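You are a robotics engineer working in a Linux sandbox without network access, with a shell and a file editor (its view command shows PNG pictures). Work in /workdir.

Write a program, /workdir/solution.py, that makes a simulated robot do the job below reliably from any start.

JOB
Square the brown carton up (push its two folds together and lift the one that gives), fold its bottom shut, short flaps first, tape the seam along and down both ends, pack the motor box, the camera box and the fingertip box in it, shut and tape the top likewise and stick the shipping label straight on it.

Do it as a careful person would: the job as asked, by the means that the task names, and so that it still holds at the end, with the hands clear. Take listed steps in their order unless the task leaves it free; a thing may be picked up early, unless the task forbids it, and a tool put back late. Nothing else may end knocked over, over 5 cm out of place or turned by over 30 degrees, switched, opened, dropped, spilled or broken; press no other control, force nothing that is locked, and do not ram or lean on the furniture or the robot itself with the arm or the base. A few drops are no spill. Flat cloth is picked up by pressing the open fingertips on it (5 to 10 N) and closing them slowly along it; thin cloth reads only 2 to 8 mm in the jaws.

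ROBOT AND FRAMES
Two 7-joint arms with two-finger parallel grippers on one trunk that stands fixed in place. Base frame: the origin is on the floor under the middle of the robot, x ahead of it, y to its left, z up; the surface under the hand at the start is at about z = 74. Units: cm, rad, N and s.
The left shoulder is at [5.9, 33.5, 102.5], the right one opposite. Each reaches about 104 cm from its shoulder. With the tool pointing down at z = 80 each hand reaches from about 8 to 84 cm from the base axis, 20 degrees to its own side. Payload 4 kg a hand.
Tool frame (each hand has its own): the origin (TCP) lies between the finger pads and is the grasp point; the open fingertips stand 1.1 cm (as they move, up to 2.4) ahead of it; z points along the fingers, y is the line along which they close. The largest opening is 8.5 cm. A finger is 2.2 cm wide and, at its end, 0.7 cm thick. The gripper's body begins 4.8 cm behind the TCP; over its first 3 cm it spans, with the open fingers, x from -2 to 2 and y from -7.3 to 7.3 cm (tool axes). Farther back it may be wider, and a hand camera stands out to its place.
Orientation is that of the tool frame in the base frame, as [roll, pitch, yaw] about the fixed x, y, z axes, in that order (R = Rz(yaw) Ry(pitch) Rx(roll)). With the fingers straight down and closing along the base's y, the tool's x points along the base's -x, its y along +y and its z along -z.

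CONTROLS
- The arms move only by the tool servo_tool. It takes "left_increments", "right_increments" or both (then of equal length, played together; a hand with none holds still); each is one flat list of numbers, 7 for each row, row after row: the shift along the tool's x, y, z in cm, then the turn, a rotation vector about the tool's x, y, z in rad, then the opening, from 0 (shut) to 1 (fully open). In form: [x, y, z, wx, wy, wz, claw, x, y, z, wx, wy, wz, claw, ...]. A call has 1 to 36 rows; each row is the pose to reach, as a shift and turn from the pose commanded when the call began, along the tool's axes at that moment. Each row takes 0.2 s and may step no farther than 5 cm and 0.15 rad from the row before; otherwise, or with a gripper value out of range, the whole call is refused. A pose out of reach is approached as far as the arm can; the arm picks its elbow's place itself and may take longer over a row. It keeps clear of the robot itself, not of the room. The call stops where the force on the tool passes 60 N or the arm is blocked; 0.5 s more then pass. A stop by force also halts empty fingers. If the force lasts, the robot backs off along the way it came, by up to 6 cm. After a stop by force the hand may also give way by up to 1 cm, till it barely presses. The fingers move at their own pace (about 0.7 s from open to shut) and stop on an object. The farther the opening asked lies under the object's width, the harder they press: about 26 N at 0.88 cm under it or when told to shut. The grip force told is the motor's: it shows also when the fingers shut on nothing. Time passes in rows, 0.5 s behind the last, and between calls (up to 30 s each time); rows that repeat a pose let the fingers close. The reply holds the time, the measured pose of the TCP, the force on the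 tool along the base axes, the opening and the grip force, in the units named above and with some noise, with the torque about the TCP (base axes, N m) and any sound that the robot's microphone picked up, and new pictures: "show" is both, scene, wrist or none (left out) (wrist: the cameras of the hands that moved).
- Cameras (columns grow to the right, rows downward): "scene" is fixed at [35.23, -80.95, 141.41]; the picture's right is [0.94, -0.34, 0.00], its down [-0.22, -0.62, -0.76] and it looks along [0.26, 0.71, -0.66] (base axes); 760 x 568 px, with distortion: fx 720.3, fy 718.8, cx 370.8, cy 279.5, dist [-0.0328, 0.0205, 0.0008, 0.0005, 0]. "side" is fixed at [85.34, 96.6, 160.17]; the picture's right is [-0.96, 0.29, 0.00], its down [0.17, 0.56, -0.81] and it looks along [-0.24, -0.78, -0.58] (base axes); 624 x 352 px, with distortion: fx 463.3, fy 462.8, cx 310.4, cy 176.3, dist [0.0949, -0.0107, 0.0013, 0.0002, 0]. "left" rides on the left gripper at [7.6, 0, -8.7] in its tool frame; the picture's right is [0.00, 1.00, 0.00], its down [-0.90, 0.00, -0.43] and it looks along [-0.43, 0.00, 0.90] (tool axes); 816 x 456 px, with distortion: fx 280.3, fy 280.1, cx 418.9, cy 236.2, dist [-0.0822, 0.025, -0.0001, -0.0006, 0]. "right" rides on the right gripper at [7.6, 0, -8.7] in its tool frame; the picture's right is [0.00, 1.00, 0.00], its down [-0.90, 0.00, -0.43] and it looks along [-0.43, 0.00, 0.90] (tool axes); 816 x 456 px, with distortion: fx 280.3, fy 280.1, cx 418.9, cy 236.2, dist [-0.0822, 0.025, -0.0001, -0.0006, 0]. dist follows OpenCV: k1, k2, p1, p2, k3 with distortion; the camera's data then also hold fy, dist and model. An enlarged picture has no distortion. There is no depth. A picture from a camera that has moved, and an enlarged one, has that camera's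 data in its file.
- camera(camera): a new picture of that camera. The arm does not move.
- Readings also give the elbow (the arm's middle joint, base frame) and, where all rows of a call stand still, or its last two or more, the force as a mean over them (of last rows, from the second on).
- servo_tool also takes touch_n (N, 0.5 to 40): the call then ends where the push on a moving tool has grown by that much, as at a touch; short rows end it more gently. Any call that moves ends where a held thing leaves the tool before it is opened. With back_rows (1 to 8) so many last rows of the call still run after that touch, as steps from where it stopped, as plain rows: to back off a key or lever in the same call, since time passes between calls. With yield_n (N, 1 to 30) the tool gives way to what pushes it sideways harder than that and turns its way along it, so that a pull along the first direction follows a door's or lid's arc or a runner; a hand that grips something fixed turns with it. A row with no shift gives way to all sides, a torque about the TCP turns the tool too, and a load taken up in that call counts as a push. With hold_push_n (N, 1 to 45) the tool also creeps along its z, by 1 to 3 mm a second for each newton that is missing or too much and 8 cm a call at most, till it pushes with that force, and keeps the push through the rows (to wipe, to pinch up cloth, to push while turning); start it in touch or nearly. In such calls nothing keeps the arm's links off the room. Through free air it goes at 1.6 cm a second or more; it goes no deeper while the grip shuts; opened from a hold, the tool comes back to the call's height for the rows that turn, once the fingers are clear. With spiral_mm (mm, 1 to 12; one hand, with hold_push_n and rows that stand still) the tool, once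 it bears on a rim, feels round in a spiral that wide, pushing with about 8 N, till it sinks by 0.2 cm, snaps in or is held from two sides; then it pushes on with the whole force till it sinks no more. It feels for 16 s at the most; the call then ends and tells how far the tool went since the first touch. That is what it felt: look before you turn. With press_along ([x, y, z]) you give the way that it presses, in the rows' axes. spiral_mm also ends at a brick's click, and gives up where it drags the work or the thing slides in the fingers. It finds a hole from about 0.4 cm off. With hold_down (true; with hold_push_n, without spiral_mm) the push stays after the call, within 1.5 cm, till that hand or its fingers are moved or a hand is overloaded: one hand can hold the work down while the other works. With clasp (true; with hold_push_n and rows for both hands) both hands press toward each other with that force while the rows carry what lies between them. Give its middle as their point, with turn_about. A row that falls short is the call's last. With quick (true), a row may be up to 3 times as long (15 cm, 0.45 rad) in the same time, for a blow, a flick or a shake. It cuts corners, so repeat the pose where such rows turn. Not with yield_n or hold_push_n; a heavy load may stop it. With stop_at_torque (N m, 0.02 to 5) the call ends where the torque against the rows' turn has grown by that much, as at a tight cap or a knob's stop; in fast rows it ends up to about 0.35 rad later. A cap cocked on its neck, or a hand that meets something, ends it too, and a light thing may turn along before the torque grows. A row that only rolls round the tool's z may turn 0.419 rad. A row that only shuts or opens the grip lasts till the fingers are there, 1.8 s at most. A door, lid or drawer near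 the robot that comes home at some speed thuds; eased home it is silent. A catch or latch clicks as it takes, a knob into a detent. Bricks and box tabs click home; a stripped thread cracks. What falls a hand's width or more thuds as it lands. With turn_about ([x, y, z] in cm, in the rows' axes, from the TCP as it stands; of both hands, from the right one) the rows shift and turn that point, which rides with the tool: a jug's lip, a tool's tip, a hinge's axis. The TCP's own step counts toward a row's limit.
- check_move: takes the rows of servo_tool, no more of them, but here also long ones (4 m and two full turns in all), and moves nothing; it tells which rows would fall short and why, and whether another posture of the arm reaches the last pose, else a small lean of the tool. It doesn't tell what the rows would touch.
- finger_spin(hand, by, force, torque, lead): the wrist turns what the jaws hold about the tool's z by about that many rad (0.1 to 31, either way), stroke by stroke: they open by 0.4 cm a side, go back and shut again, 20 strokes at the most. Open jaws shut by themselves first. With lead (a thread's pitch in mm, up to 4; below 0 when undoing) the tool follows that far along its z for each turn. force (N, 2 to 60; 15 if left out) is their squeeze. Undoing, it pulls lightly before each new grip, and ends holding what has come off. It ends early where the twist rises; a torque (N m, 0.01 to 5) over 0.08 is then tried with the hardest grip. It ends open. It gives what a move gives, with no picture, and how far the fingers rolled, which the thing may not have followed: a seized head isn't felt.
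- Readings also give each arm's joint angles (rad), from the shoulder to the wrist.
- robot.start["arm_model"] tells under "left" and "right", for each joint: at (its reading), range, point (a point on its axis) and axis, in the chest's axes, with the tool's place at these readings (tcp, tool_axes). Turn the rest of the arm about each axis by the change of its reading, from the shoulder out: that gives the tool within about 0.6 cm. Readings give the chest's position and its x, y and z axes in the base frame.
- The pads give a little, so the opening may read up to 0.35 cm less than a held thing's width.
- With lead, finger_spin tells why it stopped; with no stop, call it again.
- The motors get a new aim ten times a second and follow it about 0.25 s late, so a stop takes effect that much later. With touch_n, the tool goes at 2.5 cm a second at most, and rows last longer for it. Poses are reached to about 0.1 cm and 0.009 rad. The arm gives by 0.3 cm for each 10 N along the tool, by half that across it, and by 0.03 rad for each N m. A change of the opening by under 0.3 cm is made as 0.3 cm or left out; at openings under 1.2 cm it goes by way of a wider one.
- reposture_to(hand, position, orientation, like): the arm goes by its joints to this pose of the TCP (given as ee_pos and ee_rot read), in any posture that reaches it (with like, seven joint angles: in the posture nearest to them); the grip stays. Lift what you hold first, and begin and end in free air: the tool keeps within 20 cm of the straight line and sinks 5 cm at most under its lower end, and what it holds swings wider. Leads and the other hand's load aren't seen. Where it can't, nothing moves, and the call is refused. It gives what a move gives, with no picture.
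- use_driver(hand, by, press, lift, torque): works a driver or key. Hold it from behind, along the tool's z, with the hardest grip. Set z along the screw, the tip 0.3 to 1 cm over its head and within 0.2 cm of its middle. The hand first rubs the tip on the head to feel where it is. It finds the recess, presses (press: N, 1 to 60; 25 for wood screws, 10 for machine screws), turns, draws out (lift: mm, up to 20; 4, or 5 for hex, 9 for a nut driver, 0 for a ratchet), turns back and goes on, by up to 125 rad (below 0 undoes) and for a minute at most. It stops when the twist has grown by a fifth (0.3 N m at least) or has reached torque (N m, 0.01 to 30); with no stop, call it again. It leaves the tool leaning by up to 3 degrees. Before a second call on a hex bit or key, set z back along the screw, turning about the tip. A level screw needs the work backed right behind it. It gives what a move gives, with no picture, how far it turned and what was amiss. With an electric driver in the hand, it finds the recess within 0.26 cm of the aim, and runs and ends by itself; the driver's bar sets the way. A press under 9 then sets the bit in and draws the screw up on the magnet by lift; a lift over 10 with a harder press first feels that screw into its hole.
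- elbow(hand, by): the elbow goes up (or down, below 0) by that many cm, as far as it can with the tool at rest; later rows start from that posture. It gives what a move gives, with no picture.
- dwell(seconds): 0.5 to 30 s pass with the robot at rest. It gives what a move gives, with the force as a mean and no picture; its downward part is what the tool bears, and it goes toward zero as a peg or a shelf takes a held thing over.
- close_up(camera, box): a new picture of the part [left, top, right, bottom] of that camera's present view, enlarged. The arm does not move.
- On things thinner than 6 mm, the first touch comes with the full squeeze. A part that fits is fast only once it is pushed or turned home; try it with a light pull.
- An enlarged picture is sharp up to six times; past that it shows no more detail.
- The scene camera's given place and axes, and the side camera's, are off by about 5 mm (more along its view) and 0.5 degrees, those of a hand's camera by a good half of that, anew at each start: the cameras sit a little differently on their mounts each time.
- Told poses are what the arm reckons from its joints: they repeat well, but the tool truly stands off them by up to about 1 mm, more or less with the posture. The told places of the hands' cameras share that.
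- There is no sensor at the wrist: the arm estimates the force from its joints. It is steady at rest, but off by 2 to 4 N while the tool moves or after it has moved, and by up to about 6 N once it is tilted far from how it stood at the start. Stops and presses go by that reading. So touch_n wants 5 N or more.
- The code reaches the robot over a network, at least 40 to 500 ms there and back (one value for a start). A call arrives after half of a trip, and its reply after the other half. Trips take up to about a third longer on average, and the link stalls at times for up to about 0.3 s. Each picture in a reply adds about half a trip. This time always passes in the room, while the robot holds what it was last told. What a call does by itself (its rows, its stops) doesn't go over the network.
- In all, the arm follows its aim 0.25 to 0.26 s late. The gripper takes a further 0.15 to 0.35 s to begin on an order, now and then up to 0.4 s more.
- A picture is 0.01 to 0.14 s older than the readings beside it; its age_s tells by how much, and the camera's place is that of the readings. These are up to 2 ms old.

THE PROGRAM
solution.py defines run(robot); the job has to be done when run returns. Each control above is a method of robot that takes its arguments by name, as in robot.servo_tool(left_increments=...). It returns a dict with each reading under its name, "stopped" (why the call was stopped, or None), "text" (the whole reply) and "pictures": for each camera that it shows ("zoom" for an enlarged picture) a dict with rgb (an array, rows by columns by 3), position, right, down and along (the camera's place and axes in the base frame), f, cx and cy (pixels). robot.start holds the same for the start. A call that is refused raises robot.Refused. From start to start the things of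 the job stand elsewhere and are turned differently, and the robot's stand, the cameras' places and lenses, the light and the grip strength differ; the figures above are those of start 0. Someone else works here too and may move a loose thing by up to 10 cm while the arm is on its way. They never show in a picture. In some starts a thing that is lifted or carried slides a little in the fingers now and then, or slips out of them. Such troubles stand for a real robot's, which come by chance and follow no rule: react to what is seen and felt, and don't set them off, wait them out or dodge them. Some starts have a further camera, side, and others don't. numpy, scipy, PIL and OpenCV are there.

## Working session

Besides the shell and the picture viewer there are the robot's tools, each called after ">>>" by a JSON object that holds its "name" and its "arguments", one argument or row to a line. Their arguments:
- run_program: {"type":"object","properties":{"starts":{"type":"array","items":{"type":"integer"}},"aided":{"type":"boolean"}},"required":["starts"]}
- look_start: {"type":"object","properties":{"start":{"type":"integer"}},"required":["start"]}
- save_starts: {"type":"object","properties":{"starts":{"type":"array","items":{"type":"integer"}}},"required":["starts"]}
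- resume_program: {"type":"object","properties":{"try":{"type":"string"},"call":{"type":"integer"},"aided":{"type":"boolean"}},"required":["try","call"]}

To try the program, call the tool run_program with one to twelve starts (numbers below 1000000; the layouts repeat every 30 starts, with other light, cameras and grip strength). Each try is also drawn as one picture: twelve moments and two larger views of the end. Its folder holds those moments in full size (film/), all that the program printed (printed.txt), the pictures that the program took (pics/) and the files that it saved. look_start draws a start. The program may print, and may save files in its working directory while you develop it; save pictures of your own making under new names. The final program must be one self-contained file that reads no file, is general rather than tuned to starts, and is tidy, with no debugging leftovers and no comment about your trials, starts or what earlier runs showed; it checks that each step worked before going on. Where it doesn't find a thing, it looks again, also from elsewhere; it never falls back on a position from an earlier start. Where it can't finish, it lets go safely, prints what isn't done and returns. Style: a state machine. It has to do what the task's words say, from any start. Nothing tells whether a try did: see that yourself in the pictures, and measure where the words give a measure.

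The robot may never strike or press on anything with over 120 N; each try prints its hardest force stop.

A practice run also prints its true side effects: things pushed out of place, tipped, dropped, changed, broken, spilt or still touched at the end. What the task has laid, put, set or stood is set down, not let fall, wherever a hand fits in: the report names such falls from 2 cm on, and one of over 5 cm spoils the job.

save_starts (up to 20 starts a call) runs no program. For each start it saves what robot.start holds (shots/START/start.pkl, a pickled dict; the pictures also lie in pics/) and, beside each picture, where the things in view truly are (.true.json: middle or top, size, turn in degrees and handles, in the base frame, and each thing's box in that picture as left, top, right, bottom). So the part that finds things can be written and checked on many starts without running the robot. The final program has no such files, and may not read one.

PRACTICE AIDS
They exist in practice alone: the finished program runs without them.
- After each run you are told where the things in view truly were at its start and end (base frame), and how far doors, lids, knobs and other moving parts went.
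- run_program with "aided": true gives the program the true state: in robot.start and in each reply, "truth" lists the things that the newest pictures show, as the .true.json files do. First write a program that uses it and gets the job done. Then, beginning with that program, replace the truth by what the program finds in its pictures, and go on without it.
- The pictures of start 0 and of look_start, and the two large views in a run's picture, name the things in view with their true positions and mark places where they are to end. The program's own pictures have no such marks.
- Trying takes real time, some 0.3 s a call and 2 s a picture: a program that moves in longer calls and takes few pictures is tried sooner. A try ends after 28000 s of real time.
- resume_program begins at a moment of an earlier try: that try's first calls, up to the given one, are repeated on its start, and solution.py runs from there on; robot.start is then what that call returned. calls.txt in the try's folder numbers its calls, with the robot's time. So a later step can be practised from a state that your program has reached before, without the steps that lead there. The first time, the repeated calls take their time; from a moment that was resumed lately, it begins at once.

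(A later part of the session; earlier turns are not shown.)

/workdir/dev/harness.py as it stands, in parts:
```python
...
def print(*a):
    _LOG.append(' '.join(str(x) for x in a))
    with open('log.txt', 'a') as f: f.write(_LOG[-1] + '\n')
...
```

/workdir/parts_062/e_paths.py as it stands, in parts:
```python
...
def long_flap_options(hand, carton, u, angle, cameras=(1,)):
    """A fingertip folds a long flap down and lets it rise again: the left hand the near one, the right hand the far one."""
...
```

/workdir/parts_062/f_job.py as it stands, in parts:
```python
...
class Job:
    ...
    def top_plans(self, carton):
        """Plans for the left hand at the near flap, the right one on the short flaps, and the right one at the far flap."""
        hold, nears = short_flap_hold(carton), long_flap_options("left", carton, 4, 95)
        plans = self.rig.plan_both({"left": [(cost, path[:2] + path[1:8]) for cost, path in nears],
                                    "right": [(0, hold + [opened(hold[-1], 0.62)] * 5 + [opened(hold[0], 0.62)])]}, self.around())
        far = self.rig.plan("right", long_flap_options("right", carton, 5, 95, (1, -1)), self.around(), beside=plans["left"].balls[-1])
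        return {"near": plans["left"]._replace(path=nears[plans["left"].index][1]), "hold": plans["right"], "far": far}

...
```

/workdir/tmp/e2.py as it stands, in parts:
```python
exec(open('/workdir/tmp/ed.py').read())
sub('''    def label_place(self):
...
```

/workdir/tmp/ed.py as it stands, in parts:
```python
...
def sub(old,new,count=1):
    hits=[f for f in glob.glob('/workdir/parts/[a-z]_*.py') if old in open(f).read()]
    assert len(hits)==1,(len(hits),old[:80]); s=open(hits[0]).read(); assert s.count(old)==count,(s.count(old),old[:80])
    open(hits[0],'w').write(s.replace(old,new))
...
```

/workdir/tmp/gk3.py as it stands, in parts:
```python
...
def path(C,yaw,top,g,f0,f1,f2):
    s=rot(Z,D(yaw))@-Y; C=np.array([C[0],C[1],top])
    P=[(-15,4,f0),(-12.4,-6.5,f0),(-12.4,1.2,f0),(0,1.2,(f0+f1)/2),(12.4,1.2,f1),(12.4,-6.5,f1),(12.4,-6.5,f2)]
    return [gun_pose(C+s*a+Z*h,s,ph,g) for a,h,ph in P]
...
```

```bash
cd /workdir; ls runs/062_start344/film; cat tmp/mont.py; for s in 332 336 341 344 345 346; do echo "-- $s"; grep -E '^(==|[a-zT]|  > (station|tape_shows))' runs/062_start$s/log.txt | sed -E 's/^== ([a-z_]*) .*/\1/; s/  > station Carton\(([^ ]* [^ ]* [^ ]* [^ ]*) .*/@(\1)/; s/  > tape_shows/shows/' | cut -c1-60 | tr '\n' ' ' | sed 's/survey.*square turn/.. turn/'; echo; done
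```

```text
00_0s.png
01_63s.png
02_107s.png
03_163s.png
04_242s.png
05_344s.png
06_431s.png
07_601s.png
08_827s.png
09_1086s.png
10_1208s.png
11_1353s.png
import sys,cv2,numpy as np,glob,os
def mont(files,cols=3,w=544,out='tmp/o.png',crop=None):
    ims=[]
    for f in files:
        im=cv2.imread(f)
        if crop: im=im[crop[1]:crop[3],crop[0]:crop[2]]
        im=cv2.resize(im,(w,int(im.shape[0]*w/im.shape[1]))); cv2.putText(im,os.path.basename(f)[:-4],(5,20),0,.6,(0,0,255),2); ims.append(im)
    h=max(i.shape[0] for i in ims); ims=[np.pad(i,((0,h-i.shape[0]),(0,0),(0,0))) for i in ims]
    ims+=[ims[0]*0]*(-len(ims)%cols); cv2.imwrite(out,np.vstack([np.hstack(ims[i:i+cols]) for i in range(0,len(ims),cols)]))
if __name__=='__main__': mont(sys.argv[1:])
-- 332
.. turn @(48.0 -18.0 18.0 90.0) turn fold_short fold_short fold_bottom fold_bottom fetch_gun tape return_gun check_tape shows True shows True turn @(46.0 -20.0 7.0 0.0) turn @(48.0 -18.0 18.0 -90.0) turn pack pack: the motor box is not in the jaws pack stow pack stow pack pack stow pack fold_short fold_short fold_top fold_top fetch_gun tape return_gun check_tape shows True shows True take_label lay_label press_label The carton is packed, taped and labelled. 
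-- 336
.. turn @(46.0 -30.0 13.0 90.0) turn fold_short fold_short fold_bottom fold_bottom fetch_gun tape return_gun check_tape shows True shows True turn @(50.0 -30.0 7.0 0.0) turn @(46.0 -28.0 13.0 -90.0) turn pack stow The motor box has slipped from the jaws. pack stow The motor box has slipped from the jaws. pack stow pack stow pack stow pack fold_short fold_short fold_top fold_top fetch_gun tape return_gun check_tape shows True shows True take_label lay_label press_label The carton is packed, taped and labelled. 
-- 341
.. turn @(48.0 -28.0 18.0 90.0) turn fold_short fold_short fold_bottom fold_bottom fetch_gun tape return_gun check_tape shows True shows True turn @(46.0 -28.0 7.0 0.0) turn @(54.0 -26.0 18.0 -90.0) turn pack stow pack stow pack stow pack fold_short fold_short fold_top fold_top fetch_gun tape return_gun check_tape shows True shows True take_label lay_label press_label The carton is packed, taped and labelled. 
-- 344
.. turn @(50.0 -22.0 18.0 90.0) turn fold_short fold_short fold_bottom fold_bottom fetch_gun tape return_gun check_tape shows True shows True turn @(44.0 -28.0 7.0 0.0) turn @(52.0 -28.0 18.0 -90.0) turn pack stow pack stow pack stow pack fold_short fold_short fold_top fold_top fold_top fetch_gun @(46.0 -20.0 18.0 -90.0) tape return_gun check_tape shows True shows True take_label lay_label press_label The carton is packed, taped and labelled. 
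-- 345
.. turn @(48.0 -20.0 18.0 90.0) turn fold_short fold_short fold_bottom fold_bottom fetch_gun tape return_gun check_tape shows True shows True turn @(42.0 -26.0 0.0 0.0) turn @(48.0 -20.0 18.0 -90.0) turn pack @(46.0 -20.0 7.0 -90.0) pack stow pack pack: the camera box is not in the jaws pack stow pack stow pack fold_short fold_short fold_top fold_top fetch_gun tape return_gun check_tape shows True shows True take_label lay_label press_label The carton is packed, taped and labelled. 
-- 346
.. turn @(48.0 -18.0 18.0 90.0) turn fold_short fold_short fold_bottom fold_bottom fetch_gun tape The gun has slipped from the jaws. return_gun fetch_gun tape return_gun check_tape shows True shows True turn @(48.0 -16.0 0.0 0.0) turn @(48.0 -18.0 18.0 -90.0) turn pack stow pack stow pack pack stow pack fold_short fold_short fold_top fold_top fetch_gun tape return_gun check_tape shows True shows True take_label lay_label press_label The carton is packed, taped and labelled. 
```

```bash
cd /workdir; python3 - <<'E'
import sys,glob,cv2,numpy as np,os
sys.path.insert(0,'tmp'); from mont import mont
rows=[]
for s in (331,332,334,335,336,337,339,340,341,344,345,346):
    F=sorted([f for f in glob.glob(f'runs/062_start{s}/pics/*.png')],key=lambda f:int(os.path.basename(f).split('_')[0]))[-2:]
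    ims=[cv2.imread(f)[70:400,220:620] for f in F]
    im=cv2.resize(np.hstack(ims),None,fx=.62,fy=.62); cv2.putText(im,str(s),(5,20),0,.7,(0,0,255),2); rows.append(im)
cv2.imwrite('tmp/o.png',np.vstack([np.hstack(rows[i:i+3]) for i in range(0,12,3)]))
E
grep -E '^(==|[a-zT]|  > (watch|agree))|STOP|fold_top' runs/062_start344/log.txt | awk '/== fold_top/{f=1} /== fetch_gun/{f=0} f' | grep -v repo | cut -c1-150
```

```text
== fold_top  call 324  t 896  cpu 81
  #327 921s fold_top:8 S l[37.1, -27.3, 101.0] F[1.0, 7.0, -0.0] w0.00 r[55.6, -26.2, 98.5] F[-2.0, -0.0, -2.0] w8.49 
  #330 924s fold_top:9 S l[37.1, -27.3, 92.0] F[0.0, 6.0, 2.0] w0.00 r[55.7, -26.2, 89.4] F[-3.0, 0.0, -0.0] w8.49 
  #331 926s fold_top:10 S r[55.7, -26.2, 85.6] F[-2.0, 1.0, 4.0] w8.53 
  #332 928s fold_top:11 S r[55.7, -26.2, 85.6] F[-4.0, 1.0, 2.0] w5.27 STOP stopped in row 1 (right hand): the held thing left the tool; the commanded
  #333 932s fold_top:12 S l[46.0, -24.6, 86.3] F[-2.0, 7.0, 4.0] w0.00 
  #334 934s fold_top:14 S r[55.6, -26.2, 98.5] F[-3.0, 1.0, -1.0] w5.27 
  #338 948s fold_top:17 S r[65.8, -28.5, 92.4] F[-4.0, -0.0, 0.0] w0.00 
  #339 951s fold_top:18 S r[56.8, -31.3, 86.6] F[-2.0, 1.0, 0.0] w0.00 
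  #340 954s fold_top:19 dwel 
  #341 957s fold_top:21 S l[43.4, -25.3, 100.6] F[1.0, 7.0, 0.0] w0.00 r[59.6, -30.5, 101.0] F[-2.0, -0.0, -3.0] w0.00 
== fold_top  call 341  t 957  cpu 82
  > agreement 0.93 Carton(58.2 -26.6 9.4 -90.0 93.4 88.0 88.0 0.9 -1.9 1.0)
  > watch Carton(58.2 -26.6 9.4 -90.0 93.4 88.0 88.0 0.9 -1.9 1.0) true ('?', '', '')
  #352 986s fold_top:8 S l[43.6, -24.5, 100.9] F[1.0, 6.0, 0.0] w0.00 r[62.1, -26.0, 98.5] F[-3.0, -1.0, -1.0] w8.53 
  #355 990s fold_top:9 S l[43.6, -24.6, 92.0] F[0.0, 7.0, 1.0] w0.00 r[62.1, -25.9, 89.5] F[-2.0, 0.0, -0.0] w8.53 
  #356 992s fold_top:10 S r[62.1, -25.9, 85.6] F[-2.0, 1.0, 0.0] w8.53 
  #357 994s fold_top:11 S r[62.1, -25.9, 85.6] F[-2.0, 1.0, 2.0] w5.08 
  #358 998s fold_top:12 S l[53.1, -23.1, 86.8] F[2.0, 4.0, 9.0] w0.00 
  #359 1000s fold_top:14 S r[62.0, -26.0, 98.6] F[-3.0, 1.0, -3.0] w5.36 
  #363 1014s fold_top:17 S r[71.7, -29.8, 92.4] F[-3.0, -1.0, -1.0] w0.00 
  #364 1017s fold_top:18 S r[62.4, -31.2, 87.0] F[-2.0, 1.0, 4.0] w0.00 
  #365 1020s fold_top:19 dwel 
  #366 1023s fold_top:21 S l[50.1, -23.4, 100.6] F[0.0, 6.0, -1.0] w0.00 r[65.1, -30.9, 101.0] F[-3.0, 2.0, -1.0] w0.00 
== fold_top  call 366  t 1023  cpu 85
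  > agreement 0.94 Carton(58.1 -26.6 5.9 -90.0 93.4 88.0 88.0 49.0 49.3 1.0)
  > watch Carton(58.1 -26.6 5.9 -90.0 93.4 88.0 88.0 49.0 49.3 1.0) true ('?', '', '')
```

View /workdir/tmp/o.png

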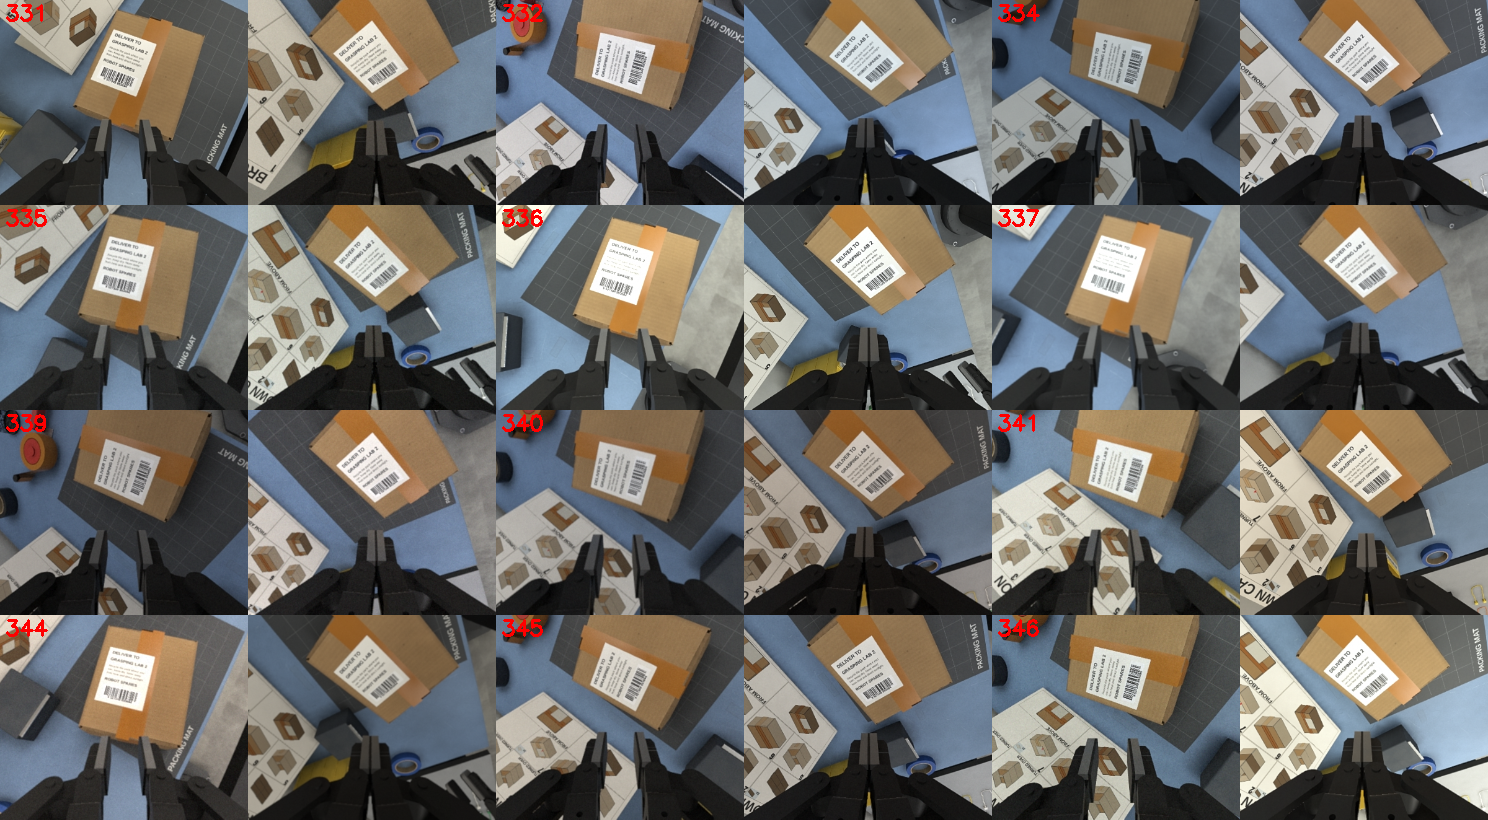

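```bash
cd /workdir; for d in runs/056_* runs/06[12]_*; do echo -n "${d#runs/}: "; awk '/> watch/{w=$0} /^== fold_top/{if(!f){sub(/.*Carton\(/,"",w); sub(/\).*/,"",w); printf "%s |", w}; f++} f==1 && /fold_top:(9|10|11|12) /{s=$0; if (s~/fold_top:9/) sub(/.* r\[[^]]*\]/,"",s); else sub(/.* [lr]\[[^]]*\]/,"",s); gsub(/\.0/,"",s); gsub(/ /,"",s); printf " %s", substr(s,1,22)} f==2 && /> watch/{w2=$0; sub(/.*Carton\(/,"",w2); split(w2,a," "); printf " -> %s %s %s", a[1],a[2],a[3]; f++}' $d/log.txt | awk '{$4="";$8="";$9="";$10=""; print}'; done; grep -n "def short_flap_hold" -A10 parts/e_paths.py; grep -n "def long_flap_options" -A18 parts/e_paths.py
```

```text
056_start101: 48.3 -27.9 16.8  92.1 63.0 63.0    | F[0,-1,-2]w8.53 F[1,-1,2]w8.56 F[1,-0,2]w5.29 F[4,-2,7]w00 -> 48.8 -28.1 14.0
056_start108: 48.1 -11.5 16.4  92.8 63.0 63.0    | F[0,2,-1]w8.51 F[2,2,1]w8.51 F[0,1,1]w5.33 F[1,-0,8]w00 -> 49.5 -12.0 11.6
056_start111: 46.2 -23.9 12.3  92.2 63.0 63.0    | F[-0,-1,3]w8.53 F[1,0,7]w8.53 F[0,0,7]w58 F[4,-4,10]w00 -> 46.5 -24.1 10.6
056_start113: 52.2 -27.9 17.3  92.2 63.0 63.0    | F[0,-2,1]w8.51 F[1,-2,6]w8.51 F[0,-2,4]w5.31 F[1,-4,7]w00 -> 52.6 -28.2 14.7
056_start114: 48.1 -25.8 18.0  91.9 63.0 63.0    | F[-1,0,-1]w8.51 F[0,2,1]w8.51 F[-1,1,1]w58 F[3,-3,6]w00 -> 49.2 -26.0 12.0
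056_start117: 46.0 -23.8 12.2  93.4 63.0 63.0    | F[1,-1,-1]w8.51 F[3,-1,3]w8.51 F[1,-1,1]w5.35 F[-1,2,9]w00 -> 46.0 -23.8 11.3
056_start118: 48.1 -17.6 16.5  92.1 63.0 63.0    | F[1,-1,1]w8.53 F[1,0,3]w8.53 F[0,-0,4]w5.35 F[1,1,9]w00 -> 48.3 -18.0 15.9
056_start119: 48.2 -17.9 17.3  92.2 63.0 63.0    | F[-1,1,-0]w8.51 F[2,0,3]w8.57 F[-1,1,2]w5.32 F[-0,-1,5]w00 -> 48.7 -18.0 15.8
056_start90: 48.0 -18.0 18.3  92.2 63.0 63.0    | F[3,-3,2]w8.51 F[1,-1,2]w8.51 F[0,-2,0]w5.28 F[-0,-1,12]w00 -> 48.4 -18.0 17.3
056_start91: 44.2 -18.0 17.1  92.8 63.0 63.0    | F[0,2,2]w8.51 F[3,3,6]w8.51 F[2,2,5]w5.25 F[-1,-5,9]w00 -> 44.2 -18.2 16.9
056_start93: 50.2 -23.3 22.7  92.2 63.0 63.0    | F[0,1,0]w8.51 F[0,2,3]w8.51 F[-1,2,2]w5.38 F[4,-1,5]w00 -> 50.4 -23.5 21.2
056_start94: 48.3 -11.8 17.3  92.4 63.0 63.0    | F[1,-0,-1]w8.49 F[-0,-1,4]w8.51 F[-1,-1,2]w5.31STOPsto F[2,0,9]w00 -> 48.9 -11.9 15.6
061_start300: 48.2 -17.9 16.8  93.0 60.0 56.4    | F[-0,1,0]w8.53 F[-0,0,4]w8.53 F[-1,0,4]w5.15 F[-2,-2,7]w00 -> 48.2 -18.0 17.7
061_start303: 46.2 -24.0 12.4  92.2 60.0 60.0    | F[-3,-0,-0]w8.53 F[-0,2,2]w8.53 F[-2,2,2]w5.25 F[4,-1,7]w00 -> 46.8 -24.3 9.8
061_start304: 48.1 -11.8 17.6  91.9 60.0 60.0    | F[2,-0,-1]w8.52 F[2,-2,2]w8.52 F[1,-1,2]w5.32 F[1,2,8]w00 -> 48.8 -12.0 14.8
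061_start308: 48.3 -25.7 17.4  92.4 60.0 60.0    | F[-1,1,-0]w8.51 F[1,1,3]w8.51 F[1,0,3]w5.33 F[-2,1,8]w00 -> 48.3 -25.8 17.4
061_start312: 46.1 -23.9 12.8  92.8 60.0 60.0    | F[-1,-2,1]w8.53 F[-2,-0,4]w8.55 F[-3,-0,4]w5.24 F[1,-2,5]w00 -> 46.0 -24.1 11.4
061_start313: 48.2 -20.0 16.8  92.6 60.0 60.0    | F[1,0,0]w8.53 F[-1,1,4]w8.53 F[-1,1,4]w5.28 F[3,2,8]w00 -> 48.9 -20.1 14.9
061_start317: 48.2 -17.9 17.5  92.6 60.0 60.0    | F[0,-1,-1]w8.48 F[0,1,3]w8.52 F[2,-2,2]w5.32 F[-1,-2,8]w00 -> 48.4 -18.0 15.9
061_start319: 45.9 -16.0 17.2  92.2 60.0 60.0    | F[-0,-1,2]w8.51 F[-1,1,5]w8.58 F[-0,1,4]w56 F[-2,0,4]w00STOPstoppe -> 47.1 -15.7 15.5
061_start320: 48.2 -21.9 17.7  92.6 60.0 52.5    | F[0,-0,2]w8.51 F[1,0,5]w8.51 F[1,0,4]w5.28 F[1,-3,7]w00 -> 48.6 -21.9 15.0
061_start322: 48.0 -25.6 17.1  92.4 60.0 60.0    | F[0,-1,-0]w8.53 F[1,-0,2]w8.55 F[-0,0,3]w5.28 F[2,1,6]w00 -> 48.2 -26.0 16.0
061_start325: 48.2 -17.8 16.4  92.2 60.0 60.0    | F[2,0,3]w8.48 F[1,0,7]w8.51 F[1,0,6]w5.21 F[2,-4,8]w00 -> 48.7 -18.0 14.3
061_start326: 50.2 -21.5 16.3  93.0 60.0 60.0    | F[0,-0,0]w8.51 F[1,-0,5]w8.57 F[0,-1,4]w5.29 F[2,0,6]w00 -> 43.3 -22.1 0.3
062_start331: 44.0 -18.1 12.8  93.0 60.0 60.0    | F[-0,-0,0]w8.51 F[-0,-2,4]w8.51 F[-1,-0,3]w5.15 F[2,-1,8]w00 -> 44.7 -18.3 9.4
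062_start332: 48.1 -17.7 17.1  92.6 60.0 60.0    | F[-2,1,-1]w8.53 F[-2,-1,3]w8.53 F[-2,-0,2]w5.27 F[0,-1,8]w00 -> 47.8 -17.8 16.9
062_start334: 48.2 -11.8 16.5  92.6 60.0 60.0    | F[1,0,0]w8.48 F[1,0,3]w8.51 F[1,1,3]w5.31 F[2,-1,10]w00 -> 48.8 -12.2 14.8
062_start335: 48.2 -23.9 17.4  92.8 60.0 60.0    | F[-0,-2,-0]w8.53 F[2,-0,5]w8.53 F[1,-0,4]w57 F[1,-2,7]w00 -> 48.9 -24.1 15.3
062_start336: 46.0 -27.8 12.2  92.6 60.0 60.0    | F[-2,2,-0]w8.52 F[-1,-0,3]w8.52 F[-1,0,3]w5.32 F[-1,-1,6]w00 -> 46.1 -28.0 12.1
062_start337: 50.1 -21.9 5.6  92.2 60.0 60.0    | F[-0,-0,2]w8.52 F[1,0,6]w8.52 F[-0,0,5]w5.24STOPstop F[-0,-1,6]w00 -> 50.5 -22.3 3.6
062_start339: 50.1 -17.7 12.3  92.6 60.0 60.0    | F[0,1,-1]w8.53 F[3,2,4]w8.53 F[2,2,3]w5.36 F[4,1,11]w00 -> 50.3 -18.0 10.7
062_start340: 47.9 -17.9 17.4  92.8 60.0 60.0    | F[2,-2,-1]w8.52 F[0,-1,6]w8.57 F[1,-1,4]w5.16 F[0,0,9]w00 -> 48.5 -18.3 15.9
062_start341: 54.2 -25.6 17.0  93.4 60.0 60.0    | F[-1,1,2]w8.53 F[-2,1,2]w8.53 F[0,2,4]w5.12 F[0,-0,9]w00 -> 54.6 -25.8 14.2
062_start344: 51.8 -27.4 17.4  93.4 60.0 60.0    | F[-3,0,-0]w8.49 F[-2,1,4]w8.53 F[-4,1,2]w5.27STOPstop F[-2,7,4]w00 -> 58.2 -26.6 9.4
062_start345: 46.1 -19.9 6.8  92.1 60.0 60.0    | F[-1,1,2]w8.52 F[0,1,5]w8.52 F[1,2,4]w5.29 F[2,-1,6]w00 -> 46.6 -20.0 5.1
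062_start346: 48.2 -17.5 17.3  92.2 60.0 60.0    | F[-2,-1,2]w8.53 F[-2,-2,5]w8.56 F[0,-2,4]w5.27 F[1,-2,9]w00 -> 48.5 -17.9 16.3
172:def short_flap_hold(carton):
173-    """The open right hand presses both short flaps down, on the far half of the opening."""
174-    down = tips_at(carton.at(v=4, up=SHORT_HINGE + 0.55), aimed(-Z, -carton.v), 1.0)
175-    return [above(down, 13), above(down, 4), down]
176-
177-
178-def hold_options(carton, spots, turns, leans, cameras, opening, depth):
179-    """The left fingertips press on the shut flaps; the hand leans to the left, and by `turn` to the far side."""
180-    options = []
181-    for (u, v), turn, lean, camera in product(spots, turns, leans, cameras):
182-        down = resting_on(carton.at(u, v, SHUT_TOP - depth), leaning(yawed(-turn) @ carton.u, lean, camera), opening)
160:def long_flap_options(hand, carton, u, angle, cameras=(1,)):
161-    """A fingertip folds a long flap down and lets it rise again: the left hand the near one, the right hand the far one."""
162-    out, options = -carton.v * SIDE[hand], []
163-    hinge = carton.at(u * SIDE[hand], up=5.1) + out * 9.2
164-    angles = [-20, 0, 15, 30, 50, 70, angle, 70, 35]
165-    for lean, tilt, camera in product((0, 12, -12), (14, 26), cameras):
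166-        R = rot(carton.v, -tilt * SIDE[hand]) @ leaning(out, lean + (30 if hand == "left" else 0), camera)
167-        path = [on_flap(hinge, out, a, np.interp(a, [-20, 0, 15, 30, 90], [7.6, 7.8, 7.3, 6.8, 5.5]), R, 1.0) for a in angles]
168-        options.append((abs(lean) / 20 + tilt / 25, [above(path[0], 9), *path, above(path[-1], 9)]))
169-    return options
170-
171-
172-def short_flap_hold(carton):
173-    """The open right hand presses both short flaps down, on the far half of the opening."""
174-    down = tips_at(carton.at(v=4, up=SHORT_HINGE + 0.55), aimed(-Z, -carton.v), 1.0)
175-    return [above(down, 13), above(down, 4), down]
176-
177-
178-def hold_options(carton, spots, turns, leans, cameras, opening, depth):
```

```bash
cd /workdir; grep -E '^(==|[a-zT]|  > (watch|agree|plan))|STOP|fold_top' runs/061_start326/log.txt | awk '/== fold_top/{f=1} /== fetch_gun/{f=0} f' | grep -v repo | cut -c1-150; echo; grep -E '^(==|[a-zT]|  > (watch|agree|plan))|STOP|fold_top' runs/061_start325/log.txt | awk '/== fold_top/{f=1} /== fetch_gun/{f=0} f' | grep -v repo | cut -c1-150; grep -n "def on_flap" -A12 parts/e_paths.py; grep -n "SHORT_HINGE\|SHUT_TOP =" parts/d_things.py | head
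```

```text
== fold_top  call 335  t 817  cpu 123
  > plan left #3 cost 3.7
  > plan right #0 cost 0.4
  #342 848s fold_top:8 S l[35.5, -21.1, 100.9] F[-2.0, -0.0, -0.0] w0.00 r[54.0, -20.4, 98.5] F[-1.0, 0.0, -2.0] w8.51 
  #345 849s fold_top:9 S l[35.5, -21.2, 92.0] F[-1.0, 0.0, -1.0] w0.00 r[54.1, -20.3, 89.5] F[0.0, -0.0, 0.0] w8.51 
  #346 851s fold_top:10 S r[54.1, -20.3, 85.6] F[1.0, -0.0, 5.0] w8.57 
  #347 853s fold_top:11 S r[53.9, -20.3, 85.6] F[0.0, -1.0, 4.0] w5.29 
  #348 856s fold_top:12 S l[44.8, -18.5, 86.7] F[2.0, 0.0, 6.0] w0.00 
  #349 858s fold_top:14 S r[54.0, -20.4, 90.3] F[-0.0, -2.0, -1.0] w5.24 STOP stopped in row 3 (right hand): the held thing left the tool; the command
  #350 859s fold_top:14 S r[54.0, -20.3, 98.5] F[1.0, 0.0, -2.0] w5.24 
  > plan right #0 cost 0.8
  #352 869s fold_top:17 S r[64.2, -22.9, 92.3] F[-1.0, -3.0, 0.0] w0.00 
  #353 872s fold_top:18 S r[55.1, -25.6, 86.5] F[3.0, -1.0, 2.0] w0.00 
  #354 875s fold_top:19 dwel 
  #355 878s fold_top:21 S l[41.8, -19.3, 100.3] F[2.0, 0.0, -1.0] w0.00 r[57.9, -24.8, 101.0] F[-0.0, -2.0, -2.0] w0.00 
== fold_top  call 355  t 878  cpu 125
  > agreement 0.95 Carton(43.3 -22.1 0.3 -90.0 93.0 88.0 88.0 45.9 2.3 1.0)
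  > watch Carton(43.3 -22.1 0.3 -90.0 93.0 88.0 88.0 45.9 2.3 1.0) true ('?', '', '')
  > plan left #3 cost 3.4
  > plan right #0 cost 0.2
  #366 902s fold_top:8 S l[29.3, -17.8, 101.0] F[-2.0, 0.0, -2.0] w0.00 r[47.4, -22.0, 98.4] F[-0.0, -2.0, 1.0] w8.48 
  #369 904s fold_top:9 S l[29.2, -17.8, 91.9] F[1.0, 1.0, -2.0] w0.00 r[47.3, -22.1, 89.5] F[0.0, -0.0, 1.0] w8.48 
  #370 906s fold_top:10 S r[47.3, -22.1, 85.5] F[2.0, -1.0, 3.0] w8.51 
  #371 908s fold_top:11 S r[47.3, -22.1, 85.6] F[1.0, -1.0, 3.0] w5.24 
  #372 911s fold_top:12 S l[38.5, -17.8, 86.7] F[-4.0, 2.0, 9.0] w0.00 
  #373 913s fold_top:14 S r[47.3, -22.0, 90.3] F[0.0, -1.0, -1.0] w5.24 STOP stopped in row 3 (right hand): the held thing left the tool; the commande
  #374 914s fold_top:14 S r[47.3, -22.1, 98.5] F[-2.0, -0.0, -0.0] w5.24 
  > plan right #0 cost 0.7
  #376 924s fold_top:17 S r[56.5, -27.4, 92.5] F[0.0, -2.0, -0.0] w0.00 
  #377 928s fold_top:18 S r[47.1, -27.4, 86.9] F[1.0, -2.0, 4.0] w0.00 
  #378 930s fold_top:19 dwel 
  #379 932s fold_top:21 S l[36.0, -17.7, 100.4] F[0.0, 0.0, -2.0] w0.00 r[49.8, -27.4, 101.0] F[0.0, -2.0, -2.0] w0.00 
== fold_top  call 379  t 932  cpu 129
  > agreement 0.95 Carton(43.2 -22.2 -0.4 -90.0 93.0 88.0 88.0 48.4 50.2 1.0)
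  > watch Carton(43.2 -22.2 -0.4 -90.0 93.0 88.0 88.0 48.4 50.2 1.0) true ('?', '', '')

== fold_top  call 341  t 874  cpu 94
  > plan left #3 cost 3.7
  > plan right #0 cost 0.4
  #347 905s fold_top:8 S l[33.4, -17.4, 100.9] F[0.0, 0.0, 1.0] w0.00 r[52.0, -16.6, 98.5] F[1.0, 2.0, 2.0] w8.48 
  #350 907s fold_top:9 S l[33.5, -17.4, 91.9] F[2.0, 1.0, 1.0] w0.00 r[52.1, -16.6, 89.5] F[2.0, 0.0, 3.0] w8.48 
  #351 908s fold_top:10 S r[52.0, -16.6, 85.6] F[1.0, 0.0, 7.0] w8.51 
  #352 915s fold_top:11 S r[52.0, -16.6, 85.6] F[1.0, 0.0, 6.0] w5.21 
  #353 918s fold_top:12 S l[42.8, -14.8, 86.7] F[2.0, -4.0, 8.0] w0.00 
  #354 920s fold_top:14 S r[52.0, -16.6, 98.6] F[2.0, 2.0, -1.0] w5.21 
  > plan right #0 cost 0.8
  #356 931s fold_top:17 S r[62.3, -19.3, 92.3] F[3.0, 1.0, 1.0] w0.00 
  #357 934s fold_top:18 S r[53.4, -21.9, 86.9] F[4.0, 1.0, 7.0] w0.00 
  #358 937s fold_top:19 dwel 
  #359 940s fold_top:21 S l[39.8, -15.5, 100.6] F[-1.0, -0.0, -1.0] w0.00 r[55.9, -21.1, 101.0] F[2.0, 2.0, 1.0] w0.00 
== fold_top  call 359  t 940  cpu 96
  > agreement 0.94 Carton(48.7 -18.0 14.3 -90.0 92.2 88.0 88.0 52.1 48.3 1.0)
  > watch Carton(48.7 -18.0 14.3 -90.0 92.2 88.0 88.0 52.1 48.3 1.0) true ('?', '', '')
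145:def on_flap(hinge, out, angle, radius, R, short):
146-    """A fingertip on the outside of a flap that stands at that angle from upright."""
147-    return tips_at(hinge + (Z * cos(angle) - out * sin(angle)) * radius + (out * cos(angle) + Z * sin(angle)) * 1.35, R, short=short)
148-
149-
150-def short_flap_options(hand, carton, angle):
151-    """A fingertip folds a short flap that far in, so that its crease takes a set."""
152-    out, options = carton.u * SIDE[hand], []
153-    hinge, angles = carton.at(up=5.3) + out * 11, [-20, *np.linspace(0, angle, 9), *np.linspace(angle, 50, 5)[1:]]
154-    for tilt in (0, 10):
155-        path = [on_flap(hinge, out, a, 6.5, rot(carton.u, -tilt) @ leaning(out, np.interp(a, [0, 90, 120, 140, 160], [45, 20, 15, 7, 0])), 0.8) for a in angles]
156-        options.append((tilt / 10, [above(path[0], 10), *path, above(path[-1], 12)]))
157-    return options
46:            centres.append(middles + end * np.array([[HALF_WALL], [HALF_WALL], [SHORT_HINGE], [SHORT_HINGE]]) + flap * FLAP / 2)
235:    angles, hinge = np.arange(50, 122, 2.0), carton.at(side * HALF_U, up=SHORT_HINGE)
```

```bash
cd /workdir; for s in 332 345; do echo "-- $s"; grep -E '^(==|[a-zT]|  > see)|STOP|pick' runs/062_start$s/log.txt | grep -v repo | grep -B7 -A6 'not in the jaws' | cut -c1-130; done;  echo; grep -E '^(==|[a-zT]|  > see)|STOP|pick' runs/062_start336/log.txt | grep -v repo | grep -B4 -A4 'slipped' | cut -c1-130
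```

```text
-- 332
  #245 619s pick:2 S l[50.7, 25.8, 91.7] F[-0.0, 1.0, -2.0] w6.32 
  #246 620s pick:3 S l[50.6, 25.9, 84.7] F[1.0, 2.0, -1.0] w6.32 
  > see motor box True Place(50.7 26.0 128.9) true None
  #248 621s pick:6 S l[50.6, 26.0, 81.7] F[1.0, 1.0, -1.0] w6.32 
  #249 623s pick:7 S l[50.6, 26.1, 77.7] F[1.0, 3.0, -0.0] w6.32 
  #250 625s pick:9 S l[50.7, 26.0, 77.7] F[0.0, 2.0, -1.0] w0.00 
  #251 627s pick:10 S l[50.7, 26.0, 77.7] F[0.0, 2.0, -2.0] w6.36 
pack: the motor box is not in the jaws
== pack  call 253  t 631  cpu 84
  > see motor box True Place(48.7 35.0 137.5) true None
  #261 649s pick:2 S l[48.8, 34.9, 91.6] F[0.0, 1.0, -1.0] w6.36 
  #262 650s pick:3 S l[48.7, 35.0, 84.6] F[-0.0, -0.0, -1.0] w6.36 
  > see motor box True Place(48.4 35.0 131.5) true None
  #264 651s pick:6 S l[48.4, 35.1, 81.7] F[1.0, 1.0, -1.0] w6.36 
-- 345
  #274 758s pick:2 S r[30.6, 15.9, 91.2] F[0.0, 2.0, 2.0] w6.83 
  #275 759s pick:3 S r[30.5, 15.9, 84.2] F[1.0, 1.0, 2.0] w6.83 
  > see camera box True Place(30.2 16.1 2.2) true None
  #277 761s pick:6 S r[30.1, 16.2, 81.2] F[2.0, 1.0, 2.0] w6.83 
  #278 764s pick:7 S r[30.1, 16.1, 77.1] F[1.0, 1.0, 3.0] w6.83 
  #279 766s pick:9 S r[30.1, 16.1, 77.2] F[1.0, 1.0, 3.0] w0.00 
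  #280 769s pick:10 S r[30.1, 16.1, 77.2] F[1.0, 1.0, 3.0] w6.80 
pack: the camera box is not in the jaws
== pack  call 281  t 772  cpu 109
  > see camera box True Place(30.7 24.9 4.8) true None
  #290 799s pick:2 S r[30.6, 24.9, 91.2] F[0.0, 1.0, 3.0] w6.80 
  #291 800s pick:3 S r[30.7, 24.8, 84.2] F[1.0, 1.0, 5.0] w6.80 
  > see camera box True Place(30.7 25.1 5.1) true None
  #293 803s pick:6 S r[30.6, 25.1, 81.3] F[1.0, 1.0, 3.0] w6.80 

  #222 519s pick:7 S r[39.2, -1.8, 77.7] F[-0.0, -0.0, -1.0] w6.36 
  #223 522s pick:9 S r[39.2, -1.8, 77.8] F[-0.0, 0.0, -1.0] w4.48 
  #224 523s pick:13 S r[39.2, -1.8, 91.2] F[0.0, 0.0, 0.0] w2.04 STOP stopped in row 5 (right hand): the held thing left the tool;
== stow  call 224  t 523  cpu 73
The motor box has slipped from the jaws.
== pack  call 224  t 523  cpu 73
  > see_fallen motor box True Place(39.6 0.0 114.4 0.3 0.0 90.0) true None
  > see_fallen motor box True Place(39.5 -0.2 117.7 0.3 0.0 90.0) true None
  #244 571s pick:2 S r[39.4, -0.2, 92.2] F[0.0, 1.0, -1.0] w5.80 
--
  #248 576s pick:7 S r[39.4, -0.1, 78.1] F[-0.0, 0.0, -0.0] w5.80 
  #249 578s pick:9 S r[39.4, -0.1, 78.2] F[0.0, 0.0, 0.0] w4.48 
  #250 579s pick:13 S r[39.4, -0.2, 88.9] F[-0.0, 2.0, 0.0] w2.32 STOP stopped in row 4 (right hand): the held thing left the tool
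== stow  call 250  t 579  cpu 77
The motor box has slipped from the jaws.
== pack  call 250  t 579  cpu 77
  > see_fallen motor box True Place(39.1 0.8 120.0 0.3 0.0 90.0) true None
  > see_fallen motor box True Place(39.1 0.7 120.0 0.3 0.0 90.0) true None
  #269 623s pick:2 S r[39.1, 0.7, 92.2] F[-0.0, 1.0, -1.0] w5.80 
```

```bash
cd /workdir; cat > tmp/e1.py <<'E'
exec(open('/workdir/tmp/ed.py').read())
sub('long_flap_options("left", carton, 4, 95)','long_flap_options("left", carton, 4, 98)')
E
python3 tmp/e1.py; cat parts/a_base.py; cat parts/[a-z]_*.py > tmp/clean.py; python3 -m pyflakes tmp/clean.py 2>&1 | head; grep -n -i -E 'open\(|np\.save|truth|aided|debug|trial|start [0-9]|run [0-9]|TODO' tmp/clean.py | head; awk '{ if (length($0)>150) n++ } END {print n+0, "lines over 150"}' tmp/clean.py; grep -n '#' tmp/clean.py | cut -c1-170
```

```text
"""Erects a flat carton, tapes its bottom, packs three boxes, tapes its top and labels it.

Lengths are in cm, angles in degrees unless they are joint angles, forces in N. The carton's own axes
are u (along the seam, to the robot's left) and v (across the seam, away from the robot).
"""
from collections import Counter, namedtuple
from functools import partial
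from itertools import combinations, product

import cv2
import numpy as np
from scipy.optimize import least_squares
from scipy.spatial.transform import Rotation

X, Y, Z = np.eye(3)
HANDS = ("left", "right")
SIDE = {"left": 1, "right": -1}
OTHER = {"left": "right", "right": "left"}
TABLE = 74.0
STROKE = 8.5

# The carton: half sizes to the creases, and the length of a flap.
HALF_U, HALF_V, HALF_WALL, FLAP, BOARD = 11.2, 9.25, 5.05, 9.2, 0.4
SHORT_HINGE, SHUT_TOP, LONG_HALF, SHORT_HALF, FLAT = 4.6, 5.25, 10.3, 8.6, 3.0
BOXES = {"motor box": (8.0, 4.5, 4.0), "camera box": (6.5, 5.0, 3.5), "fingertip box": (9.0, 4.0, 3.0)}
BOX_COLOUR = {"motor box": "blue", "camera box": "red", "fingertip box": "orange"}
LABEL_LENGTH, LABEL_WIDTH, FEEDER_TOP = 11.4, 9.1, 81.5
# The tape gun's own axes: x from the handle to the roller, y towards the roll, z up as it lies.
GUN_LEVEL = 76.9
ROLL, ROLLER, HANDLE = (3.65, 1.0), np.array([14.15, -5.05, 0.0]), np.array([-8.8, -1.75, 0.0])


class Trouble(Exception):
    """A step did not work out."""


# ---------------------------------------------------------------------------------------------- geometry

Pose = namedtuple("Pose", "p R opening")
Block = namedtuple("Block", "centre R half")


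def sin(degrees):
    return np.sin(np.radians(degrees))


def cos(degrees):
    return np.cos(np.radians(degrees))


def unit(vector):
    return np.asarray(vector, float) / np.linalg.norm(vector)


def rot(axis, degrees):
    return Rotation.from_rotvec(unit(axis) * np.radians(degrees)).as_matrix()


def yawed(degrees):
    c, s = cos(degrees), sin(degrees)
    return np.array([[c, -s, 0], [s, c, 0], [0, 0, 1.0]])


def wrap(degrees, period=360):
    return (degrees + period / 2) % period - period / 2


def turn_between(first, second):
    return Rotation.from_matrix(second @ first.T).as_rotvec()


def aimed(fingers, camera):
    """The orientation with the fingers along one direction and the camera towards the other."""
    z = unit(fingers)
    x = unit(camera - z * (camera @ z))
    return np.stack([x, np.cross(z, x), z], 1)


def leaning(out, degrees, camera=1):
    """A hand that leans from upright towards `out`, with its camera on that side (1) or opposite (-1)."""
    return aimed(-Z * cos(degrees) - out * sin(degrees), (out * cos(degrees) - Z * sin(degrees)) * camera)


def finger_reach(opening):
    """How far the fingertips stand ahead of the TCP."""
    return np.interp(opening, [0, 0.25, 0.5, 0.75, 1], [2.4, 2.35, 2.15, 1.75, 1.1])


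def tips_at(point, R, opening=0.0, short=0.0):
    """The pose that puts the fingertips, or a place `short` behind them, at a point."""
    return Pose(point - R[:, 2] * (finger_reach(opening) - short), R, opening)


def shifted(pose, by):
    return pose._replace(p=pose.p + by)


def opened(pose, opening):
    return pose._replace(opening=opening)


def steps_between(first, second, cm, rad):
    return max(1, int(np.ceil(max(np.linalg.norm(second.p - first.p) / cm,
                                  np.linalg.norm(turn_between(first.R, second.R)) / rad) - 1e-6)))


def between(first, second, count):
    """`count` even steps that lead from one pose to the next."""
    turn = turn_between(first.R, second.R)
    return [Pose(first.p + (second.p - first.p) * k, Rotation.from_rotvec(turn * k).as_matrix() @ first.R,
                 second.opening) for k in np.arange(1, count + 1) / count]


def block(centre, R, size):
    return Block(np.asarray(centre, float), R, np.asarray(size, float) / 2)


CORNER_SIGNS = np.array(list(product((-1, 1), repeat=3)))


def corners(solid):
    return solid.centre + (CORNER_SIGNS * solid.half) @ solid.R.T


def gap_to_blocks(balls, blocks):
    """The least gap between balls (..., n, 4: centre and radius) and blocks."""
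    gap = np.full(balls.shape[:-2], 99.0)
    for solid in blocks:
        out = np.abs((balls[..., :3] - solid.centre) @ solid.R) - solid.half
        distance = np.linalg.norm(np.maximum(out, 0), axis=-1) + np.minimum(out.max(-1), 0)
        gap = np.minimum(gap, (distance - balls[..., 3]).min(-1))
    return gap


def gap_to_balls(balls, others):
    a, b = balls[..., :3], others[..., :3]
    squares = (a ** 2).sum(-1)[..., :, None] + (b ** 2).sum(-1)[..., None, :] - 2 * a @ np.swapaxes(b, -1, -2)
    return ((np.sqrt(np.maximum(squares, 0)) - others[..., None, :, 3]).min(-1) - balls[..., 3]).min(-1)
python3.13: No module named pyflakes
11 lines over 150
22:# The carton: half sizes to the creases, and the length of a flap.
28:# The tape gun's own axes: x from the handle to the roller, y towards the roll, z up as it lies.
37:# ---------------------------------------------------------------------------------------------- geometry
141:# -------------------------------------------------------------------------------------------------- arms
143:# Balls that cover a hand, in tool axes: x, y when shut, y when open, z when shut, z when open, radius.
158:# The cost of a radian of joint travel, for an empty hand and for a loaded one.
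359:    # Planning
416:    # Travelling
546:# ------------------------------------------------------------------------------------------------ vision
686:# A shape is a list of parts, painted in their order: (colours, convex solids as an array of corners).
801:# ------------------------------------------------------------------------------------------------ things
890:# The ways in which things can come to rest: the gun's rise, pitch and roll, and a box's pitch and roll.
896:# For each thing on the bench: the height of its own origin, its shape, and the blocks (centre, size) that cover it.
1086:# ------------------------------------------------------------------------------------------------- paths
1093:# The roller's way, for a shut carton, stretch by stretch: along u, above the top, and the gun's slope.
1099:# How the left hand holds the carton meanwhile: ahead of the gun, beside it, and behind it.
1103:# For each side that the gun may be held from: the rolls at which it is let go, so that it tips towards its proper side.
1105:# Where each box may go: along u and along v.
1108:# How the label may be held: the hand's turn against it, the camera's side, and how far the label droops.
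1400:# --------------------------------------------------------------------------------------------------- job
1402:# Where the arms reach all round the carton with ease, and the narrower range in which they can tape it: middle and spread.
1483:    # Keeping clear
1525:    # Looking
1663:    # Squaring the carton
1778:    # Turning it over
1852:    # Folding the flaps
1938:    # Taping
2154:    # Packing
2307:    # Labelling
```

```bash
cd /workdir; python3 - <<'E'
import ast,re,builtins,symtable
src=open('tmp/clean.py').read(); T=ast.parse(src)
names=[]
for n in ast.walk(T):
    if isinstance(n,(ast.FunctionDef,ast.ClassDef)): names.append(n.name)
for n in T.body:
    if isinstance(n,ast.Assign):
        names+=[x.id for t in n.targets for x in ast.walk(t) if isinstance(x,ast.Name)]
    if isinstance(n,(ast.Import,ast.ImportFrom)): names+=[a.asname or a.name for a in n.names]
print('unused:',[n for n in set(names) if len(re.findall(r'\b%s\b'%n,src))<2])
top=symtable.symtable(src,'x','exec'); G={s.get_name() for s in top.get_symbols() if s.is_assigned() or s.is_imported() or s.is_namespace()}|set(dir(builtins))
def walk(t):
    for s in t.get_symbols():
        if s.is_global() and s.is_referenced() and s.get_name() not in G: print('undefined',t.get_name(),s.get_name())
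        if t.get_type()=='function' and s.is_local() and not s.is_referenced() and not s.get_name().startswith(('_','.')) and not any(s.get_name() in [x.get_name() for x in c.get_symbols() if x.is_free()] for c in t.get_children()): print('unused local',t.get_name(),s.get_name())
    for c in t.get_children(): walk(c)
walk(top)
for i,l in enumerate(src.split('\n'),1):
    if len(l)>150: print(i,len(l),l.strip())
E
```

```text
unused: []
unused local between turn
unused local guesses wrists
unused local __init__ chest
unused local move rest
unused local move first
unused local increments start
unused local genexpr field
unused local plan_both options
unused local plan_both blocks
unused local plan_both more
unused local route tcp
unused local route tool
unused local painted self
unused local find_mounts views
unused local find_mounts detector
unused local find_mounts good
unused local from_above colours
unused local from_above hiding
unused local from_above points
unused local search views
unused local search hiding
unused local prism outline
unused local placed origin
unused local placed R
unused local __init__ hiding
unused local blocks_of origin
unused local blocks_of R
unused local find_fallen_gun handle
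unused local find_fallen_gun score
unused local find_fallen_gun least
unused local tape_contrasts across
unused local tape_contrasts point
unused local tape_contrasts normal
unused local drag_options hand
unused local opening_options shift
unused local opening_options right_fold
unused local short_flap_options hinge
unused local long_flap_options hinge
unused local long_flap_options R
unused local slots_for height
unused local slots_for inside
unused local slots_for cover
unused local box_load offset
unused local box_load height
unused local label_taking pinch
unused local label_taking origin
unused local label_taking R
unused local label_laying middle
unused local label_laying way
unused local label_laying pinch
unused local press_options R
unused local things but
unused local snap load_hidden
unused local watch steps
unused local watch azimuth
unused local watch elevation
unused local watch distance
unused local survey again
unused local survey x
unused local survey azimuth
unused local survey elevation
unused local survey roll
unused local finger_gaps reach
unused local finger_gaps heights
unused local finger_gaps aside
unused local finger_gaps place
unused local finger_gaps along
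unused local opening_plans flat
unused local opening_plans shift
unused local play first
unused local play end
unused local station cost
unused local carry_plans start
unused local carry_plans goal
unused local short_plans carton
unused local fold_short views
unused local bottom_plans carton
unused local roll shift
unused local check_tape ends
unused local pack slots
unused local lies_inside carton
unused local pull_free takers
unused local pull_free mesh
unused local pull_free clear
unused local pull_free awkwardness
unused local pull_free options
unused local label_plans lays
unused local take_label known
unused local press_label middle
994 156 "pen pot": search(views, TABLE + 1, [("dark", 1, disc(3.8)), ("table", -1, disc(3.8)), ("table", 0.7, disc(7)), ("dark", -1.5, disc(7))], [0])}
1102 157 "behind": dict(spots=[(-7, 0), (-3, 0), (-5, 2.5), (-1, 3.5)], turns=[0, 20, 40], leans=[30, 18, 45], cameras=[-1, 1], opening=1.0, depth=1.4)}
1158 153 stages = [(2, 0), (3, 1.4), (6, 1.4), (15, 1.3), (30, 0.7), (45, 0.5), (60, 0.5), (75, 0.5), (92, 0.5), (70, 0.3), (50, 0.3), (32, -0.3), (24, -1.2)]
1238 160 path = [on_flap(hinge, out, a, 6.5, rot(carton.u, -tilt) @ leaning(out, np.interp(a, [0, 90, 120, 140, 160], [45, 20, 15, 7, 0])), 0.8) for a in angles]
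1292 154 grips.append((5 + (45 - lean) / 40 + camera / 2 + back / 2, Grip(along, max(0.3, 2.9 - height), lean, wrap(90 * round(place.roll / 90)), camera)))
1308 160 options.append((abs(turn) / 25 + 9 * (roll == grip.side) if grip.side else abs(turn) / 4, [above(down, 11), above(down, 5), down, out, above(out, 13)]))
1339 151 costs = [0.15 * (owner != name) + (gap_to_blocks(np.pad(middle + cover, ((0, 0), (0, 1)))[:, None], inside) < 0).mean() for owner, middle in slots]
1380 160 for back, up, pitch, opening in ((5, 9, 15, 0.3), (4, 1, 15, 0.3), (0, 0, 15, 0.3), (-0.3, 2, 25, 0), (1, 5, 25, 0), (6, 9, 25, 0), (7, 15, 25, 0))]
1684 151 + crowding(finger_gaps(-21.5 - shift, (7.5,)), 2) + np.linalg.norm(front[:, :2] - [49, -18], axis=1) ** 2 / 100 + shift / 12)
2264 158 outside = [block(carton.at(u * (HALF_U + 101), v * (HALF_V + 101)), yawed(carton.yaw), (200, 200, 40)) for u, v in ((1, 0), (-1, 0), (0, 1), (0, -1))]
2278 154 swept = np.vstack([solid.centre + (mesh * solid.half) @ solid.R.T for solid in own]) + shifts[:, None, None] * np.linspace(0, 1, 9)[:, None, None]
```

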